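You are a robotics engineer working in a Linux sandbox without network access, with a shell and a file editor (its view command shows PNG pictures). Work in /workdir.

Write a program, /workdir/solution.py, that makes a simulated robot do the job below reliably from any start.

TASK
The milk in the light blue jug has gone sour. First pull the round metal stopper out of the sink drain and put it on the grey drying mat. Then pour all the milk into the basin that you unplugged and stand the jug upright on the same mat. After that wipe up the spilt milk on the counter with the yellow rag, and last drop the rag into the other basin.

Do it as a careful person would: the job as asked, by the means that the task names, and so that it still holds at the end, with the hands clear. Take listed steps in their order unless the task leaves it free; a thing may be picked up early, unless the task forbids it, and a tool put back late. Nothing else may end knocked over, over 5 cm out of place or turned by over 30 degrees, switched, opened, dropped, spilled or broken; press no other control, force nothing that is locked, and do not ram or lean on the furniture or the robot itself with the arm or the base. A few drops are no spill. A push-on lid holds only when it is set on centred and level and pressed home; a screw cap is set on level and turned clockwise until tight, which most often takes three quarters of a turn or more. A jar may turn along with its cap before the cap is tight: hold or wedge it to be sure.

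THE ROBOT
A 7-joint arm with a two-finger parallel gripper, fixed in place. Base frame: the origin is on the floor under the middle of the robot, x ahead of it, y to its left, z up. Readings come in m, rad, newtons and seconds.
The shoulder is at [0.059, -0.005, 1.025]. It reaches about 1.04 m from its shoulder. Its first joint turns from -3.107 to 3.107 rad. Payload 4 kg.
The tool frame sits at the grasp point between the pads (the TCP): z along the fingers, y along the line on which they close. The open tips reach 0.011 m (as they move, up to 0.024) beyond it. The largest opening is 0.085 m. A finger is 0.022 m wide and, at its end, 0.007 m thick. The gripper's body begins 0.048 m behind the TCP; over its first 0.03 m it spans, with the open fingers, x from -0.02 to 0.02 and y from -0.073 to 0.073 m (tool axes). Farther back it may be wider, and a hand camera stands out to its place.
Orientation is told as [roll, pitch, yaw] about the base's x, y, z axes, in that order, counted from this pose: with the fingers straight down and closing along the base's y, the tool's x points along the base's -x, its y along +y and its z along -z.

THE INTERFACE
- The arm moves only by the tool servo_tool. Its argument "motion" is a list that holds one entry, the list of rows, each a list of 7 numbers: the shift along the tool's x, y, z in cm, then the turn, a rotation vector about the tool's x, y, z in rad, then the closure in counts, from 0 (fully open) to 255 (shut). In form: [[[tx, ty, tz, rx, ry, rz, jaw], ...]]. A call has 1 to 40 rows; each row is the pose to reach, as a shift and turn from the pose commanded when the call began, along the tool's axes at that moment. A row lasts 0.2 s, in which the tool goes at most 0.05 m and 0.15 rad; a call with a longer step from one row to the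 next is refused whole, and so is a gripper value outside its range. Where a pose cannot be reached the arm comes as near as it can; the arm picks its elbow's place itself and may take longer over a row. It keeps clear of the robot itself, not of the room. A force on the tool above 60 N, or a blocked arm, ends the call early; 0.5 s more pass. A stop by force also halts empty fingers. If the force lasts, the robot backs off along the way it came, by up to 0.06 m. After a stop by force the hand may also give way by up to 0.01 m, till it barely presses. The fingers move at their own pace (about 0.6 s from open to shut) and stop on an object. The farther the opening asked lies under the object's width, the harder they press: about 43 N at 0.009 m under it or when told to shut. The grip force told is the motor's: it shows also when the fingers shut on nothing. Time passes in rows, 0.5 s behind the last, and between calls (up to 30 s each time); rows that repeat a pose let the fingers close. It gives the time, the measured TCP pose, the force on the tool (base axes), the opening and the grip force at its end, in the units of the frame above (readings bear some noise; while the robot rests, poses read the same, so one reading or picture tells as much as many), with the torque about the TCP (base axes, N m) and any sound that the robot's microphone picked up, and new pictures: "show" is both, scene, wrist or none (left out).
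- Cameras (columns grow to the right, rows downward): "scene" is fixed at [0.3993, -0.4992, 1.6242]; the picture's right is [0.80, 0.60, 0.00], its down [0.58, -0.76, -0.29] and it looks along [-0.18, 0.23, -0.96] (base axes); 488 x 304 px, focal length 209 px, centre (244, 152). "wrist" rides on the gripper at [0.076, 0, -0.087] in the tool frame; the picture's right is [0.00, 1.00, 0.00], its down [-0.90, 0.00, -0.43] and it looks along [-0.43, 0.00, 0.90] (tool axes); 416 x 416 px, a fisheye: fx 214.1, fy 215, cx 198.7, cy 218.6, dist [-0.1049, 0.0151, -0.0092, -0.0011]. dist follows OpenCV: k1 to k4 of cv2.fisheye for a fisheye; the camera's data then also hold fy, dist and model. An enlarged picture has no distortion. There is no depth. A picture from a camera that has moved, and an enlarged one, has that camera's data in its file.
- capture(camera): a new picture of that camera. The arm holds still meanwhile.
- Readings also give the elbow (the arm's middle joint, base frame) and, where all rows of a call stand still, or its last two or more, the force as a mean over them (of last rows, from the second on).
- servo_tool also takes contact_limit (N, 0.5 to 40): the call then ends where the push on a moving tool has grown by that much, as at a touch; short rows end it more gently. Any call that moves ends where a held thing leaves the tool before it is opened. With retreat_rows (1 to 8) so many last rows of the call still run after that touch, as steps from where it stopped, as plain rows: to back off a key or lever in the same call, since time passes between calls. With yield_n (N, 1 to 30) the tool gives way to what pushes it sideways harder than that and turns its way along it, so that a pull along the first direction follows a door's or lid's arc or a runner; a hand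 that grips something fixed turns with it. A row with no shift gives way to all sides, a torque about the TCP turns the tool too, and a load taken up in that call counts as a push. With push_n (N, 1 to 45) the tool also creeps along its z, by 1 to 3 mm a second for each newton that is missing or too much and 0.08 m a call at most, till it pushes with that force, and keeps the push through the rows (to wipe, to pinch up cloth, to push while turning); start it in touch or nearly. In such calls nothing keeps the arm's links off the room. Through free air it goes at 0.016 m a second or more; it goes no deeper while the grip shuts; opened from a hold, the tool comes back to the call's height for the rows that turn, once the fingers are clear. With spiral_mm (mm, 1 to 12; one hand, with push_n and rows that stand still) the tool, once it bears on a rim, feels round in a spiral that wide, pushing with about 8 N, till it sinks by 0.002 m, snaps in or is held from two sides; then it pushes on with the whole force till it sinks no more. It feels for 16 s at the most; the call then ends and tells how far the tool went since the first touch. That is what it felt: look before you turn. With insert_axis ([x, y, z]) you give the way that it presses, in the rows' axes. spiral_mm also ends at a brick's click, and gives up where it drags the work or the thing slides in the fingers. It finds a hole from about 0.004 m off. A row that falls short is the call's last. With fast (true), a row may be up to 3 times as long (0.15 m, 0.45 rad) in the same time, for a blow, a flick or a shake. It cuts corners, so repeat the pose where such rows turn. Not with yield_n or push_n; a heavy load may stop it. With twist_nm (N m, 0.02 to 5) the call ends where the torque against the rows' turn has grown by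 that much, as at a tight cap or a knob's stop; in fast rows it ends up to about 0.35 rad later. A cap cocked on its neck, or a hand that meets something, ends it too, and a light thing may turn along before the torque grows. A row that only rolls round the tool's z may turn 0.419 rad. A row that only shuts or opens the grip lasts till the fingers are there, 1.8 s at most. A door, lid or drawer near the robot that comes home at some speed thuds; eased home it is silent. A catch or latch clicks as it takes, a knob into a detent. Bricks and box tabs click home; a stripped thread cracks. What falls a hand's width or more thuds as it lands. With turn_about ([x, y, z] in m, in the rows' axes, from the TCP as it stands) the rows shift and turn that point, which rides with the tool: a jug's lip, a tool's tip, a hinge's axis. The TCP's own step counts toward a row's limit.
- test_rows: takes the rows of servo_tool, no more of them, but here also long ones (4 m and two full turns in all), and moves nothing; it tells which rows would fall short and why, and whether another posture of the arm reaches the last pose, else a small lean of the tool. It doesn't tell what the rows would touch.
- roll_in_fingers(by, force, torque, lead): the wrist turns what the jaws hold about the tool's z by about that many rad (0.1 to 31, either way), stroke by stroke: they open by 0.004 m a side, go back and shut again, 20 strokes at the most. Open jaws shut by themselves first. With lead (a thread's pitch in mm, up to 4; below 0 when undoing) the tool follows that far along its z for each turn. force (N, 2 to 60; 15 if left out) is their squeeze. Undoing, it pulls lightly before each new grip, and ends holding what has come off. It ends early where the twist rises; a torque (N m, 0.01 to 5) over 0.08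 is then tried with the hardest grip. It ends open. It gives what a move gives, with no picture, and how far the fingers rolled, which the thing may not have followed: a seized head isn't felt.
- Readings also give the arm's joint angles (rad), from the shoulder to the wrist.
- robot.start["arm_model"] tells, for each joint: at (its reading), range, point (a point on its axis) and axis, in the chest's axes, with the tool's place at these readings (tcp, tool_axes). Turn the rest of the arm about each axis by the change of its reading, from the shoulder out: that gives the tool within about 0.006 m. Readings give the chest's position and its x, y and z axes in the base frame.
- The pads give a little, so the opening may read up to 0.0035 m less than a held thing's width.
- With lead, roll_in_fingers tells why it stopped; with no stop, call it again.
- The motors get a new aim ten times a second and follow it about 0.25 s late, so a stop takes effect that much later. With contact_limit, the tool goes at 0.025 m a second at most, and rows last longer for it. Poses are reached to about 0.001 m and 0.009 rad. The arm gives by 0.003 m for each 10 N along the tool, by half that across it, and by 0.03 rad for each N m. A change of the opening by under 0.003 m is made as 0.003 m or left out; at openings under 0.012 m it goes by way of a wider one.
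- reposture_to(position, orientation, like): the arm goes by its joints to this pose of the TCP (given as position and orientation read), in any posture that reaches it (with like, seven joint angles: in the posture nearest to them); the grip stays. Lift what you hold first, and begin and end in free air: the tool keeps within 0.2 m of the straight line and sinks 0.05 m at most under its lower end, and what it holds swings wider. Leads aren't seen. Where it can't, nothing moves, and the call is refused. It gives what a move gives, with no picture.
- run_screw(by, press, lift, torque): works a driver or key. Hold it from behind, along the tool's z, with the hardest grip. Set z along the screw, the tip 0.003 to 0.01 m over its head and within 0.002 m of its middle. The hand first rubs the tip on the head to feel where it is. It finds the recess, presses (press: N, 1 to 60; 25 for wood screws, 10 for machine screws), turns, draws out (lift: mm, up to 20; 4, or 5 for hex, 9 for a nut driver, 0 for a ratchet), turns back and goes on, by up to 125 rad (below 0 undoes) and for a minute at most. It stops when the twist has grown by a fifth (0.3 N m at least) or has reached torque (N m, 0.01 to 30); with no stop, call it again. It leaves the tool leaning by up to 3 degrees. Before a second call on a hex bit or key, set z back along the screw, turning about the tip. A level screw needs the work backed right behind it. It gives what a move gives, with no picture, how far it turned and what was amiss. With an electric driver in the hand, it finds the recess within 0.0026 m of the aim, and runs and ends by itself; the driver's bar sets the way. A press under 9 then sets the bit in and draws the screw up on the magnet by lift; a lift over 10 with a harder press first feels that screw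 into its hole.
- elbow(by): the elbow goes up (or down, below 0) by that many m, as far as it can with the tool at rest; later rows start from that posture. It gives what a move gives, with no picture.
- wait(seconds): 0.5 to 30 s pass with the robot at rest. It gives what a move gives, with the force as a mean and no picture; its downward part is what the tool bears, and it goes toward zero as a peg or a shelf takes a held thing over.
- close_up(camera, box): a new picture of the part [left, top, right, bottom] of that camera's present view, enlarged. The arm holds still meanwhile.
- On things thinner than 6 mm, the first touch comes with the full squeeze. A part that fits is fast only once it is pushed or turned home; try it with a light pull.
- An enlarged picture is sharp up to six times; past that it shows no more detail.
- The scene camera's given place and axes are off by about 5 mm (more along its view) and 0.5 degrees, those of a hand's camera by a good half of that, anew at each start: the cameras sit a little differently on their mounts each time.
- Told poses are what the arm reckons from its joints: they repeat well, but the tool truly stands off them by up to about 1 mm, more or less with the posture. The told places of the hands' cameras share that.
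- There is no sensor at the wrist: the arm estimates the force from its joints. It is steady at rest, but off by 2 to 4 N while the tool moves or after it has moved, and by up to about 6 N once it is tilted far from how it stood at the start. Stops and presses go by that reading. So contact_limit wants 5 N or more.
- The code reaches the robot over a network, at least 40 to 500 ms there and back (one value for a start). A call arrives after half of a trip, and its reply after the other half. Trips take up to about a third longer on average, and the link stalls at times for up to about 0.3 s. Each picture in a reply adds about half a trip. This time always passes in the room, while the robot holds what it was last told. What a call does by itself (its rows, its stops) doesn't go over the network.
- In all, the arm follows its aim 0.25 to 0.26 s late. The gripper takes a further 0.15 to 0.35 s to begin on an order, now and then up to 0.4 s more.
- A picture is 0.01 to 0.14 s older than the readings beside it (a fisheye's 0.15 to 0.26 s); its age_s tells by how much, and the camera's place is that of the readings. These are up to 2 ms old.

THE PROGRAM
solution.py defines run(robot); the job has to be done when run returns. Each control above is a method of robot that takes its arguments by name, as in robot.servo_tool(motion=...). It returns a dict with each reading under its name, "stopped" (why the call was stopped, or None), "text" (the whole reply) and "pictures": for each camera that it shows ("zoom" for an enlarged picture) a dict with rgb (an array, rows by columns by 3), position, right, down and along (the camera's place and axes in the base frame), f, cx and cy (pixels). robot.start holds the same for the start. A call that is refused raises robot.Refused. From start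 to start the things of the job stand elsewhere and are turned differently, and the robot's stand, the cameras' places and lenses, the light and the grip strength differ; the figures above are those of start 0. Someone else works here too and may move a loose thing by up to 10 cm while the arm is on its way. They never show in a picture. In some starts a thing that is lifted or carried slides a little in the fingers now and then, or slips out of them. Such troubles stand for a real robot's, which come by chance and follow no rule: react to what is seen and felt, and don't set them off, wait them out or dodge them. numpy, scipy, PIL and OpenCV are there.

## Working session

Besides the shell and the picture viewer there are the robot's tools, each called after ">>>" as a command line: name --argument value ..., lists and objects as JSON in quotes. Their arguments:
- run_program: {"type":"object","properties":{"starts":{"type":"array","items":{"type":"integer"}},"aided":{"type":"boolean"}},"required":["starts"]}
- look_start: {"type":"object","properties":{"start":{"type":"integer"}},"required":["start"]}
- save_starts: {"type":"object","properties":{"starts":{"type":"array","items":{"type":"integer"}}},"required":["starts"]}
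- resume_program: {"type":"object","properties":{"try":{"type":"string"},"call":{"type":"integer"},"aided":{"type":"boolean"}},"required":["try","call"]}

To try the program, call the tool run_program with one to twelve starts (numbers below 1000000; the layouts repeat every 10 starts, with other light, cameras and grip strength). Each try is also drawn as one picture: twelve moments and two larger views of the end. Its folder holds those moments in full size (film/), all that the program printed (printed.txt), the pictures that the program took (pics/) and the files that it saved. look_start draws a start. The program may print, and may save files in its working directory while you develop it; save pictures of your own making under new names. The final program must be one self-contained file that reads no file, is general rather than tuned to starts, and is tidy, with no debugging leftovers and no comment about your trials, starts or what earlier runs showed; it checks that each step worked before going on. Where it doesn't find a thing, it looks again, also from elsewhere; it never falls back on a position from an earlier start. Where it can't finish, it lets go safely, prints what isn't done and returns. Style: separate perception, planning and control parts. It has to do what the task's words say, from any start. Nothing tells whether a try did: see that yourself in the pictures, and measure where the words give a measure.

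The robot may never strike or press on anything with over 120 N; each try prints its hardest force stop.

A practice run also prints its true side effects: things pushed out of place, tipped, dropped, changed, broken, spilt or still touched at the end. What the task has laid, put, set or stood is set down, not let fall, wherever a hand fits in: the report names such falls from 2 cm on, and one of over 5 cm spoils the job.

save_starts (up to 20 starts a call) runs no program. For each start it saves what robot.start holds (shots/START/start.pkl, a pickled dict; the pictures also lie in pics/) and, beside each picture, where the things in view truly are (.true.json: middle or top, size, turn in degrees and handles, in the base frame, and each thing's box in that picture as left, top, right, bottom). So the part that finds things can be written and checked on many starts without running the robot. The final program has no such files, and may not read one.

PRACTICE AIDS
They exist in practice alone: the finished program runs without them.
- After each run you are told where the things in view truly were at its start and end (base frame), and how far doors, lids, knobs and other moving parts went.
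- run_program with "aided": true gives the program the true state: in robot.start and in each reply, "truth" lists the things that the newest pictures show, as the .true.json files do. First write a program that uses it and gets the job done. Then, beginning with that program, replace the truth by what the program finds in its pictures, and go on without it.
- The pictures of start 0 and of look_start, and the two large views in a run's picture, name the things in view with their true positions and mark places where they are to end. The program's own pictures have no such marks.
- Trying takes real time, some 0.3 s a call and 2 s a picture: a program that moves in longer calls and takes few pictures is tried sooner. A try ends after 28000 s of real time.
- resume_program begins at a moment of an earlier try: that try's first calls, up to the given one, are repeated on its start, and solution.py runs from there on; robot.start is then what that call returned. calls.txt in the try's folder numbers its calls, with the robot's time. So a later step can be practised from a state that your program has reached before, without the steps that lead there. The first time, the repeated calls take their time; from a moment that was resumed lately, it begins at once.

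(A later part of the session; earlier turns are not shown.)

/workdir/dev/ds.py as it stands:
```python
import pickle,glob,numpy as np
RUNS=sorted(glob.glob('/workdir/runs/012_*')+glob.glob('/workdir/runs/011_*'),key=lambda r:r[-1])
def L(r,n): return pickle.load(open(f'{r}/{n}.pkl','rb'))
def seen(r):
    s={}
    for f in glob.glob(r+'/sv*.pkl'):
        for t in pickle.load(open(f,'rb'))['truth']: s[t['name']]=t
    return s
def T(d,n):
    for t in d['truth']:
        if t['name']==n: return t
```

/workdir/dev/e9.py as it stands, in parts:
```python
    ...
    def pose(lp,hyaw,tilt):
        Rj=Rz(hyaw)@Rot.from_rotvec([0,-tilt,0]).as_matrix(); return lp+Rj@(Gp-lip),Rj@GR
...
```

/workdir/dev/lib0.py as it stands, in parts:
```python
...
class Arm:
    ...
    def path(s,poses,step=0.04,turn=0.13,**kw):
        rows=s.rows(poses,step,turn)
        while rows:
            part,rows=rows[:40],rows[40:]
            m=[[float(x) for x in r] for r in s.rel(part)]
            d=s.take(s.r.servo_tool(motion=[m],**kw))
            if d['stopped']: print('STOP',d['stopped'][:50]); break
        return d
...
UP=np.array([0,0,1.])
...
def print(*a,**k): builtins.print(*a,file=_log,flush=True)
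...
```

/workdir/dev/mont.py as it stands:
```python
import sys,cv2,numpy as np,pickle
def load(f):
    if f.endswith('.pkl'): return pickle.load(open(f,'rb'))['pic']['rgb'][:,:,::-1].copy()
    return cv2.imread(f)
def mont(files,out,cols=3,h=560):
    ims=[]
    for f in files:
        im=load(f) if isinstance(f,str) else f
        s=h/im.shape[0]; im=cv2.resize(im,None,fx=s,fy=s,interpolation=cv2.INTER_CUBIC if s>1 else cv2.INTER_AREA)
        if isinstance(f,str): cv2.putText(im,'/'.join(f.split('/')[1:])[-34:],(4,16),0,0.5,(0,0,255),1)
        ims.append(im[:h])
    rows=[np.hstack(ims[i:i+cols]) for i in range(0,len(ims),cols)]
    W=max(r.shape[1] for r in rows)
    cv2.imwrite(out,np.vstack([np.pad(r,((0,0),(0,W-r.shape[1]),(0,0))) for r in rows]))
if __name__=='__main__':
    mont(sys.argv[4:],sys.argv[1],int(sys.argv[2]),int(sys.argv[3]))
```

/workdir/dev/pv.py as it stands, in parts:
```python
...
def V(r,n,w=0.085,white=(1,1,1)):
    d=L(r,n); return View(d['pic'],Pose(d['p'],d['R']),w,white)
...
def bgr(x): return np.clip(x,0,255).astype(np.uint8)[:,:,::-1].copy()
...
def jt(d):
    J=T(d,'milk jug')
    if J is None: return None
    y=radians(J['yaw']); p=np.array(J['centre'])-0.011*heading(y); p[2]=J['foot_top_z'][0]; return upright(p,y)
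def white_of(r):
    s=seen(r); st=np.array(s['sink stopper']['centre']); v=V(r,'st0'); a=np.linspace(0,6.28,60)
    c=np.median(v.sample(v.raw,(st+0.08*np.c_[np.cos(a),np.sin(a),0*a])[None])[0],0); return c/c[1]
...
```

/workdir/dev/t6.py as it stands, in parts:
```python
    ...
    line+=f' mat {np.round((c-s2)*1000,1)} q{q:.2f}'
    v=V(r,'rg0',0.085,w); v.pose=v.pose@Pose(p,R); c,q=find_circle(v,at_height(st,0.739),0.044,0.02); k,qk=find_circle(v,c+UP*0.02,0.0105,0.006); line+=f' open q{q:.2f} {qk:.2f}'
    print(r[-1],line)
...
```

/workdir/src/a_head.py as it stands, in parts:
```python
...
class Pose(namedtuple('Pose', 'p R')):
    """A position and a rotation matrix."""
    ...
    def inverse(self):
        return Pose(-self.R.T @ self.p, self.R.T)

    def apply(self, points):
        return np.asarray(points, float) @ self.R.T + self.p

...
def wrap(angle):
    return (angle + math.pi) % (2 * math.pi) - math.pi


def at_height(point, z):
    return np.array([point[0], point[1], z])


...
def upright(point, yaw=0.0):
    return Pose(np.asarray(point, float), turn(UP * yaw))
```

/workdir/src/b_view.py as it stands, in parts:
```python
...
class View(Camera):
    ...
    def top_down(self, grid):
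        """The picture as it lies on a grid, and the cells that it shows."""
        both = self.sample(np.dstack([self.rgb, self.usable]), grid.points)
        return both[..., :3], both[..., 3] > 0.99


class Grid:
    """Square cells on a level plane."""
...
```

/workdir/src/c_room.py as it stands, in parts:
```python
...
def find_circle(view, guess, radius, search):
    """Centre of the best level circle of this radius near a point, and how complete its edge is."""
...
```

```bash
cd /workdir/dev; python - <<'E'
s=open('t6.py').read()
s=s.replace("    v=V(r,'rg0',0.085,w);","    import os\n    if not os.path.exists(r+'/rg0.pkl'): print(r[-1],line); continue\n    v=V(r,'rg0',0.085,w);")
open('t6.py','w').write(s)
E
time python t6.py; python - <<'E'
import pickle
s=pickle.load(open('/workdir/shots/0/start.pkl','rb'))
print(s.keys()); print(s['arm_model']); print({k:v for k,v in s['pictures']['wrist'].items() if k!='rgb'})
E
cat ../runs/012_start21/log.txt | cut -c1-250
```

```text
0  st0z [-0.9  0.6  4. ] q0.99 knob0.72; st1z [-1.9  0.6  2. ] q0.98 knob0.75; st1 [-1.1  1.2 -1. ] q0.99 knob0.56; mat [-2.  1. -7.] q0.75
1  st0z [ 1. -0.  0.] q0.98 knob0.74; st1z [1. 1. 0.] q0.98 knob0.73; st1 [ 0.8  1.  -1. ] q0.99 knob0.71; mat [ 2.  1. -7.] q0.71 open q0.78 0.11
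       jl0 0.75 [88.99  76.601 66.711] je 0.29 [30.812 28.492 30.473]
2  st0z [-0.9 -1.3  3. ] q0.98 knob0.65; st1z [-1.7 -2.4  3. ] q0.98 knob0.75; st1 [-2.1 -1.9 -1. ] q0.98 knob0.74; mat [ 1. -2. -7.] q0.68 open q0.86 0.30
       jl0 0.68 [71.65  54.977 37.659] je 0.29 [27.609 25.328 23.672]
3  st0z [ 0.4 -1.   4. ] q0.98 knob0.71; st1z [1.2 0.  1. ] q0.98 knob0.74; st1 [ 0.6 -0.  -2. ] q0.99 knob0.69; mat [ 0.  1. -7.] q0.70 open q0.84 0.25
       jl0 0.72 [78.392 59.201 38.244] je 0.31 [25.101 22.791 21.406]
4  st0z [ 2.1 -0.2  2. ] q0.98 knob0.68; st1z [ 1.3 -0.5  3. ] q0.98 knob0.76; st1 [1.1 0.9 1. ] q0.99 knob0.74; mat [ 2.  1. -7.] q0.81 open q0.86 0.25
       jl0 0.61 [74.902 58.563 40.073] je 0.30 [26.76  24.812 26.329]
5  st0z [1.4 3.1 5. ] q0.98 knob0.72; st1z [0.8 2.3 6. ] q0.99 knob0.78; st1 [0.8 2.3 6. ] q0.99 knob0.78; mat [ 1.  2. -7.] q0.77 open q0.84 0.29
       jl0 0.60 [98.028 79.885 65.752] je 0.30 [29.955 26.578 27.654]
6  st0z [-1.1  0.1 -2. ] q0.98 knob0.73; st1z [-2.  0.  0.] q0.99 knob0.77; st1 [-1.2  1.5 -3. ] q0.99 knob0.64; mat [ 0.  0. -7.] q0.66 open q0.70 0.22
       jl0 0.57 [75.254 62.107 49.134] je 0.27 [26.578 25.062 24.99 ]
7  st0z [0.7 0.7 8. ] q0.98 knob0.68; st1z [0.8 0.7 5. ] q0.98 knob0.75; st1 [-0.3  0.8  4. ] q0.98 knob0.68; mat [-2.  1. -7.] q0.78 open q0.88 0.27
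       jl0 0.69 [86.479 63.804 39.419] je 0.26 [32.633 27.154 24.256]
8  st0z [ 5.7 -1.   6. ] q0.98 knob0.73; st1z [ 6.6 -2.   9. ] q0.98 knob0.78; st1 [ 7.1 -2.9  6. ] q0.99 knob0.67; mat [ 6.  3. -7.] q0.64 open q0.83 0.25
       jl0 0.58 [91.877 71.85  51.575] je 0.29 [31.655 28.239 26.577]
9  st0z [1.3 1.9 3. ] q0.98 knob0.77; st1z [1.5 1.8 3. ] q0.98 knob0.78; st1 [1.1 0.9 1. ] q0.99 knob0.61; mat [ 1.  2. -7.] q0.67 open q0.83 0.20
       jl0 0.70 [80.587 61.228 40.716] je 22.77 [ 72.865  85.845 103.577]
dict_keys(['stopped', 'text', 'clock', 'position', 'orientation', 'force', 'wrist_torque', 'width', 'grasp_force', 'joint angles', 'elbow', 'chest position', 'chest axes', 'pictures', 'arm_model'])
{'at': [-0.20717, 0.04189, 0.49271, 1.2987, -0.02025, 1.80624, -2.4466], 'range': [[-3.05433, 3.05433], [-2.19911, 2.19911], [-3.05433, 3.05433], [0.03491, 2.53073], [-3.05433, 3.05433], [-2.04204, 2.04204], [-3.05433, 3.05433]], 'point': [[0.06, 0.0, -0.1284], [0.0589, -0.0053, 0.0], [0.0662, -0.0133, 0.2102], [0.079, -0.0102, 0.4203], [0.2388, -0.1351, 0.4687], [0.318, -0.2009, 0.4934], [0.3181, -0.2008, 0.3259]], 'axis': [[0.0, 0.0, 1.0], [0.2057, 0.9786, 0.0], [-0.041, 0.0086, -0.9991], [0.6437, 0.765, -0.0198], [-0.7471, 0.6226, -0.2329], [0.6402, 0.7682, -0.0001], [0.0003, -0.0002, 1.0]], 'slides': [False, False, False, False, False, False, False], 'tcp': [0.318, -0.2008, 0.1839], 'tool_axes': [[-1.0, -0.0003, 0.0003], [-0.0003, 1.0, 0.0002], [-0.0003, 0.0002, -1.0]]}
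{'position': array([ 0.2404, -0.2006,  1.2942]), 'right': array([-6.e-04,  1.e+00, -9.e-04]), 'down': array([9.029e-01, 9.000e-04, 4.298e-01]), 'along': array([ 4.298e-01, -6.000e-04, -9.029e-01]), 'f': 214.1, 'cx': 198.7, 'cy': 218.6, 'fy': 215.0, 'dist': array([-0.1049,  0.0151, -0.0092, -0.0011]), 'model': 'fisheye', 'age_s': 0.2}
grip t 35.4 p [0.6122, 0.119, 0.765] F [-0.4, 1.6, 0.8] T [-0.28, -0.1, -0.01] w 0.0212 g 43.7 q [0.18, 0.78, -0.04, 1.84, 0.22, 0.15, -0.2] ['mean force: [-0.39, 1.73, 0.79]']
up t 38.7 p [0.6119, 0.1185, 1.0198] F [-1.1, 0.6, 0.7] T [-0.07, -0.07, 0.0] w 0.0212 g 43.6 q [0.05, 0.39, -0.23, 1.54, 0.14, 0.85, -0.11] 
   T  sink stopper [0.617, 0.119, 0.998] yaw 0.0 tilt 1 [0.981, 1.015]
over t 42.1 p [0.4808, 0.4597, 1.0194] F [0.3, -0.2, -0.8] T [0.05, 0.07, 0.18] w 0.0212 g 43.6 q [0.61, 0.54, -0.38, 1.34, 0.28, 0.92, -0.2] 
   T  sink stopper [0.484, 0.463, 0.998] yaw 35.0 tilt 1 [0.98, 1.015]
STOP stopped in row 7: the force on the tool changed by
short 0.016
set t 45.2 p [0.4809, 0.4606, 0.958] F [-1.7, -0.4, 1.6] T [0.0, -0.12, 0.08] w 0.0212 g 43.9 q [0.62, 0.59, -0.35, 1.45, 0.31, 0.75, -0.23] ["stopped in row 7: the force on the tool changed by as much as was asked; the commanded pose now lies on the
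   T  sink stopper [0.484, 0.463, 0.935] yaw 35.0 tilt 0 [0.919, 0.952]
jug [0.228 0.554 0.915] 0
turn [ -82. -100.  -82.] (0, np.float64(0.502160814811331))
pinch t 61.0 p [0.2206, 0.514, 1.0225] F [-1.4, 0.5, 0.2] T [0.45, -0.32, 0.17] w 0.0076 g 44.3 q [0.86, 0.69, -0.83, 1.15, 0.49, 1.48, 1.36] ['mean force: [-0.4, 0.91, -0.13]']
turned t 65.2 p [0.1874, 0.556, 1.0228] F [-0.3, 2.1, 5.5] T [0.15, -0.52, 0.2] w 0.0076 g 43.7 q [1.15, 0.7, -0.46, 0.98, 0.3, 1.52, 0.02] 
jug [0.223 0.555 0.915] -84
pre t 74.5 p [0.1841, 0.4634, 1.0275] F [-1.8, 2.9, 0.2] T [-0.28, -0.26, -0.41] w 0.0274 g 0.0 q [1.57, 0.35, -0.28, 1.84, 1.02, 1.14, -2.0] 
STOP stopped in row 7: the force on the tool changed by
loop t 79.6 p [0.2277, 0.4823, 0.9822] F [-0.7, 1.3, 0.7] T [0.36, -0.06, 0.08] w 0.0108 g 44.0 q [1.5, 0.43, -0.22, 1.88, 1.13, 0.99, -2.07] ['mean force: [-0.59, 0.91, 0.96]']
lift t 81.7 p [0.2306, 0.4829, 1.0333] F [-1.0, 2.0, -6.0] T [-0.58, -0.18, -0.18] w 0.0108 g 44.1 q [1.47, 0.36, -0.25, 1.78, 1.02, 1.07, -1.88] 
   T  milk jug [0.228, 0.545, 1.025] yaw -83.0 tilt 2 [0.962, 1.087]
basin t 88.5 p [0.5553, 0.0028, 1.0323] F [0.5, 2.6, -5.5] T [-0.6, 0.34, -0.27] w 0.0108 g 44.0 q [0.43, 0.09, 0.28, 2.15, 0.98, 0.3, -1.25] 
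   T  milk jug [0.588, 0.056, 1.024] yaw -117.0 tilt 1 [0.962, 1.086]
tilt45 t 92.3 p [0.5557, 0.0054, 1.0082] F [0.9, 3.6, -3.7] T [-0.43, 0.42, -0.19] w 0.0108 g 43.2 q [0.65, 0.43, 0.19, 1.85, 0.99, 1.03, -1.0] 
tilt70 t 96.2 p [0.5724, 0.0357, 1.0271] F [3.4, 1.1, -4.6] T [-0.01, 0.11, -0.59] w 0.0108 g 43.7 q [0.74, 0.69, 0.2, 1.56, 0.99, 1.42, -0.73] 
tilt95 t 100.1 p [0.597, 0.0822, 1.0539] F [6.5, 2.5, -3.0] T [0.17, 0.1, -0.95] w 0.0108 g 44.0 q [0.82, 0.93, 0.25, 1.28, 1.09, 1.7, -0.41] 
tilt120 t 104.0 p [0.626, 0.1367, 1.0556] F [5.8, 2.3, -3.2] T [0.42, -0.24, -1.06] w 0.0108 g 44.0 q [0.89, 1.21, 0.4, 1.02, 1.18, 1.84, -0.0] 
   T  milk jug [0.612, 0.102, 1.006] yaw 60.0 tilt 122 [0.916, 1.097]
back t 114.5 p [0.556, 0.0042, 1.0341] F [1.8, 1.6, -1.7] T [-0.22, 0.32, -0.13] w 0.0108 g 43.9 q [0.54, 0.09, 0.39, 2.14, 0.96, 0.3, -1.23] 
   T  milk jug [0.589, 0.056, 1.026] yaw -117.0 tilt 2 [0.963, 1.088]
STOP stopped in row 5: the force on the tool changed by
short 0.0156
set t 123.3 p [0.6249, 0.4027, 0.9866] F [-0.2, 2.6, 1.2] T [-0.32, 0.2, -0.09] w 0.0108 g 43.9 q [0.92, 0.6, 0.18, 1.54, 0.81, 0.46, -1.28] ["stopped in row 5: the force on the tool changed by as much as was asked; the commanded pose now lies on the
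   T  milk jug [0.635, 0.464, 0.98] yaw -94.0 tilt 1 [0.919, 1.041]
off t 128.9 p [0.5748, 0.3942, 1.1263] F [0.5, 2.3, -1.5] T [-0.2, -0.23, -0.17] w 0.0266 g 0.0 q [0.91, 0.38, 0.06, 1.41, 0.64, 0.8, -1.03] 
   T  milk jug [0.635, 0.463, 0.979] yaw -95.0 tilt 0 [0.919, 1.039]
[0.524, -0.076, 0.915]
raggrip t 150.7 p [0.524, -0.0735, 0.933] F [-0.6, 4.6, 2.0] T [0.09, 0.09, -0.06] w 0.0425 g 43.2 q [-0.18, 0.36, 0.02, 1.83, -0.08, 0.75, 0.25] ['mean force: [-0.47, 3.48, 2.08]']
ragup t 155.0 p [0.5243, -0.0762, 1.068] F [0.3, 0.6, -1.1] T [-0.07, -0.04, 0.07] w 0.0043 g 43.8 q [-0.17, 0.24, 0.03, 1.54, -0.05, 1.16, 0.22] 
ragover t 162.4 p [0.0932, 0.6211, 1.065] F [-2.1, -0.9, -0.2] T [0.25, -0.34, -0.14] w 0.0043 g 43.6 q [1.3, 0.61, -0.46, 1.03, 0.3, 1.29, -0.18] 
STOP stopped in row 7: the force on the tool changed by
short 0.014
dab t 165.5 p [0.0917, 0.6208, 0.949] F [-1.1, -1.3, 1.4] T [0.12, -0.21, -0.11] w 0.0043 g 44.1 q [1.29, 0.68, -0.42, 1.3, 0.34, 0.97, -0.24] ["stopped in row 7: the force on the tool changed by as much as was asked; the commanded pose now lies on t
wiped t 176.7 p [0.03, 0.5967, 0.9466] F [0.5, 4.5, 7.8] T [0.05, 0.01, -0.08] w 0.0043 g 44.2 q [1.4, 0.61, -0.4, 1.42, 0.35, 0.89, -0.36] 
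short 0.007
STOP stopped in row 6: the force on the tool changed by
short 0.0155
wiped t 193.3 p [0.152, 0.5909, 0.9472] F [-0.5, 4.2, 7.2] T [0.1, -0.21, -0.05] w 0.0043 g 43.9 q [1.14, 0.62, -0.44, 1.42, 0.31, 0.89, -0.12] 
short 0.006
STOP stopped in row 6: the force on the tool changed by
short 0.0163
wiped t 210.1 p [0.0297, 0.5973, 0.9469] F [-1.7, 3.9, 6.3] T [0.04, -0.34, -0.08] w 0.0043 g 43.7 q [1.39, 0.62, -0.42, 1.42, 0.36, 0.9, -0.38] 
short 0.0056
other t 221.5 p [0.5457, -0.295, 1.0799] F [1.9, 2.6, 0.1] T [-0.31, 0.28, 0.06] w 0.0043 g 43.6 q [-0.24, 0.32, 0.44, 1.48, -0.21, 0.93, 0.16] 
   T  yellow rag [0.563, -0.284, 0.747] yaw None tilt None None
real	0m7.752s
user	0m7.136s
sys	0m0.564s
```

View /workdir/start0/pics/000_scene.png

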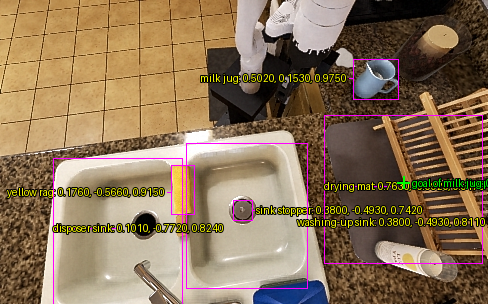

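```bash
cd /workdir; grep -n "push_n" dev/e*.py | cut -c1-260; echo; cat dev/e7.py | cut -c1-240; cat runs/012_start21/printed.txt | cut -c1-600; cat dev/t3.py | head -40
```

```text
dev/e6.py:32:    a.path([(sp*[1,1,0]+UP*z+hor(t)*min(0.04,0.004*t),R) for t in np.arange(0.5,18,0.5)],push_n=5); info(a,'wiped'); a.shot('wrist','r8')
dev/e7.py:11:        a.path([(p*[1,1,0]+UP*z,R) for p in P[1:]],step=0.02,push_n=5); info(a,'wiped')
dev/e9.py:109:        a.path([(p*[1,1,0]+UP*z,R) for p in P],step=0.02,push_n=5); info(a,'wiped')

def run(robot):
    a=Arm(robot); a.jaw=255; sp=np.array([0.082,0.62,0.915]); sc=robot.capture(camera='scene')['pictures']['scene']
    def look(n):
        swing(a,np.array([0.1,0.42,1.12]),tool(azim(sp),1.1)); a.zoom('scene',box_at(sc,sp,30),'z'+n)
        w=a.shot('wrist'); a.zoom('wrist',box_at(w,sp,70),'w'+n)
    look('0')
    R=tool(azim(sp),math.pi/2-0.2)
    for k in range(2):
        P=[sp+[x,y,0] for i,x in enumerate(np.linspace(-0.06,0.06,7)) for y in ((-0.035,0.035) if i%2 else (0.035,-0.035))]
        swing(a,P[0]+UP*0.12,R); a.go(P[0]+UP*0.05); a.go(P[0]+UP*0.02,step=0.005,contact_limit=6); info(a,'touch'); z=a.p[2]
        a.path([(p*[1,1,0]+UP*z,R) for p in P[1:]],step=0.02,push_n=5); info(a,'wiped')
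        a.go(a.p+UP*0.14); look(str(k+1))
from pv import *
ims=[]
for r in RUNS:
    w=white_of(r); vs=SV(r)
    for v in vs: v.balance(w)
    t0=jt(L(r,'jl0')); c=jug_candidates(vs,np.array([0.3,0,0]),0.9,0.915); print(r[-1],w,'survey',[round(apart(x,t0.p),3) for x in c])
    for n in ('jl0','jl1','jl2','jp0','jg0','je'):
        try: d=L(r,n)
        except: continue
        op={'jl':0.048 if n=='jl0' else 0.035,'jp':0.035,'jg':0.027,'je':0.027}[n[:2]]
        tr=jt(d); v=V(r,n,op,w); z=V(r,n+'z',op,w); t=time.time()
        c=jug_candidates([v],tr.p,0.16,0.915)
        if not c: print('   ',n,'no candidate'); continue
        f=fit_standing_jug(z,c[0]); e=upright([0,0,0],tr.yaw).inverse().apply(f.pose.p-tr.p)
        print('   ',n,'cand %.3f'%apart(c[0],tr.p),'err',(f.pose.p-tr.p)*1000//0.1/10,'yaw %.1f'%np.degrees(wrap(f.pose.yaw-tr.yaw)),'q %.2f'%f.quality,'t %.1f'%(time.time()-t))
        if r[-1] in '157' and n!='jl2': ims.append(draw_jug(z,f.pose))
mont(ims,'/workdir/v/a.png',5,310)
```

```bash
cd /workdir/dev; cat > t7.py <<'E'
from pv import *
for r in RUNS:
    s=seen(r); st=np.array(s['sink stopper']['centre']); ky=radians(s['washing-up sink']['yaw']); K=upright(at_height(st,0),ky).inverse()
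    j=jt(dict(truth=list(s.values())))
    print(r[-2:],'ky',round(np.degrees(ky)),'robot',K.apply([0.06,0,0])[:2],'jug',K.apply(j.p)[:2],'yaw',round(np.degrees(wrap(j.yaw-ky))),'mat',K.apply(s['drying mat']['centre'])[:2],s['drying mat']['yaw'],'rag',K.apply(s['yellow rag']['centre']))
print(s.keys())
E
python t7.py
```

```text
20 ky -45 robot [-0.575  0.122] jug [-0.377  0.534] yaw 54 mat [-0.013  0.554] -46.0 rag [-0.093 -0.196  0.915]
21 ky 0 robot [-0.557 -0.12 ] jug [-0.389  0.434] yaw 0 mat [0.029 0.495] -1.0 rag [-0.093 -0.196  0.915]
22 ky -45 robot [-0.625  0.072] jug [-0.366  0.495] yaw -7 mat [-0.013  0.601] -46.0 rag [-0.093 -0.197  0.915]
23 ky 0 robot [-0.657 -0.02 ] jug [-0.416  0.542] yaw 1 mat [-0.012  0.561] -1.0 rag [-0.093 -0.196  0.915]
t4 ky -45 robot [-0.575  0.022] jug [-0.38   0.493] yaw -145 mat [0.081 0.495] -46.0 rag [-0.093 -0.197  0.915]
25 ky 0 robot [-0.557 -0.22 ] jug [-0.384  0.473] yaw -141 mat [0.082 0.495] -1.0 rag [-0.093 -0.196  0.915]
26 ky -45 robot [-0.525  0.072] jug [-0.416  0.441] yaw 92 mat [0.045 0.495] -46.0 rag [-0.093 -0.196  0.915]
27 ky 0 robot [-0.557  0.08 ] jug [-0.396  0.565] yaw -71 mat [-0.012  0.578] -1.0 rag [-0.093 -0.196  0.915]
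t8 ky 0 robot [-0.557 -0.12 ] jug [-0.337  0.494] yaw 112 mat [-0.012  0.543] -1.0 rag [-0.093 -0.196  0.915]
29 ky 0 robot [-0.507  0.13 ] jug [-0.352  0.541] yaw 90 mat [-0.012  0.566] -1.0 rag [-0.093 -0.196  0.915]
dict_keys(['sink stopper', 'drying mat', 'milk jug', 'washing-up sink', 'yellow rag', 'disposer sink', 'glass candle', 'narrow drawer', 'bamboo dish rack', 'bamboo cutlery holder', 'loofah scrubber', 'faucet lever', 'faucet spout', 'blue scrub pad', 'tall candle'])
```

```bash
cd /workdir/dev; cat > t8.py <<'E'
from pv import *
import os
ims=[]
for r in RUNS:
    if r[-1] not in '1368': continue
    s=seen(r); st=np.array(s['sink stopper']['centre']); ky=radians(s['washing-up sink']['yaw']); sp=upright(at_height(st,0.915),ky).apply([-0.525,0.5,0])
    for n in ('sp0z','sp1z','sp2z','sp3z','sp3'):
        v=V(r,n,0.005,white_of(r))
        ims.append(bgr(v.rgb*1.2) if n=='sp3' else bgr(v.top_down(Grid(sp,0.12,0.001,ky))[0]*1.2))
mont(ims,'/workdir/v/a.png',5,250)
E
python t8.py
```

```text
(no output)
```

View /workdir/v/a.png

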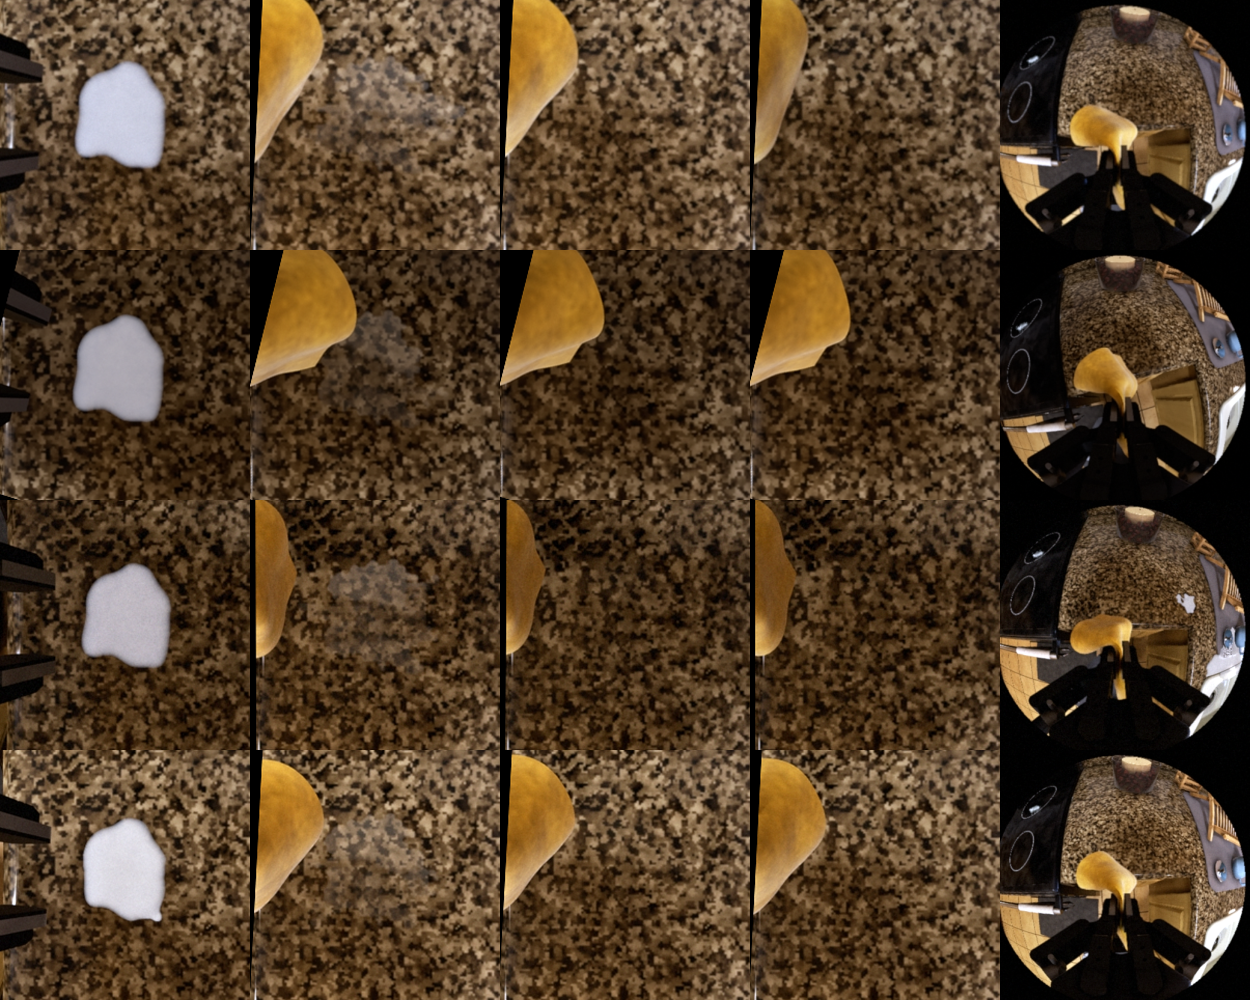

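```bash
cd /workdir/dev; cat > t9.py <<'E'
from pv import *
cal=pickle.load(open('cal.pkl','rb'))
ims=[]
for n,key,w0 in (('st1','sink stopper',0.085),('st3','sink stopper',0.048)):
    tab={}
    for r in RUNS:
        p,R,z=cal[r]; d=L(r,n); v=V(r,n,w0,white_of(r)); v.pose=v.pose@Pose(p,R); c=np.array(T(d,key)['centre'])
        for dz,rads in ((-0.004,(0.036,0.038,0.039,0.040,0.042,0.044,0.046)),(0.016,(0.009,0.010,0.011,0.012,0.013))):
            for rad in rads:
                tab.setdefault((dz,rad),[]).append(find_circle(v,c+UP*dz,rad,0.01)[1])
        if r[-1] in '1368': ims.append(bgr(v.top_down(Grid(c,0.08,0.0005))[0]*1.3))
    print(n)
    for k,x in tab.items(): print('  ',k,np.round([min(x),np.median(x)],2))
mont(ims,'/workdir/v/a.png',4,300)
E
python t9.py
```

```text
st1
   (-0.004, 0.036) [0.51 0.56]
   (-0.004, 0.038) [0.62 0.72]
   (-0.004, 0.039) [0.73 0.78]
   (-0.004, 0.04) [0.75 0.83]
   (-0.004, 0.042) [0.88 0.9 ]
   (-0.004, 0.044) [0.92 0.98]
   (-0.004, 0.046) [0.84 0.94]
   (0.016, 0.009) [0.61 0.74]
   (0.016, 0.01) [0.61 0.74]
   (0.016, 0.011) [0.51 0.66]
   (0.016, 0.012) [0.61 0.72]
   (0.016, 0.013) [0.57 0.66]
st3
   (-0.004, 0.036) [0.41 0.51]
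   (-0.004, 0.038) [0.57 0.68]
   (-0.004, 0.039) [0.6 0.7]
   (-0.004, 0.04) [0.57 0.63]
   (-0.004, 0.042) [0.54 0.65]
   (-0.004, 0.044) [0.48 0.55]
   (-0.004, 0.046) [0.43 0.49]
   (0.016, 0.009) [0.63 0.72]
   (0.016, 0.01) [0.66 0.75]
   (0.016, 0.011) [0.59 0.7 ]
   (0.016, 0.012) [0.56 0.74]
   (0.016, 0.013) [0.49 0.62]
```

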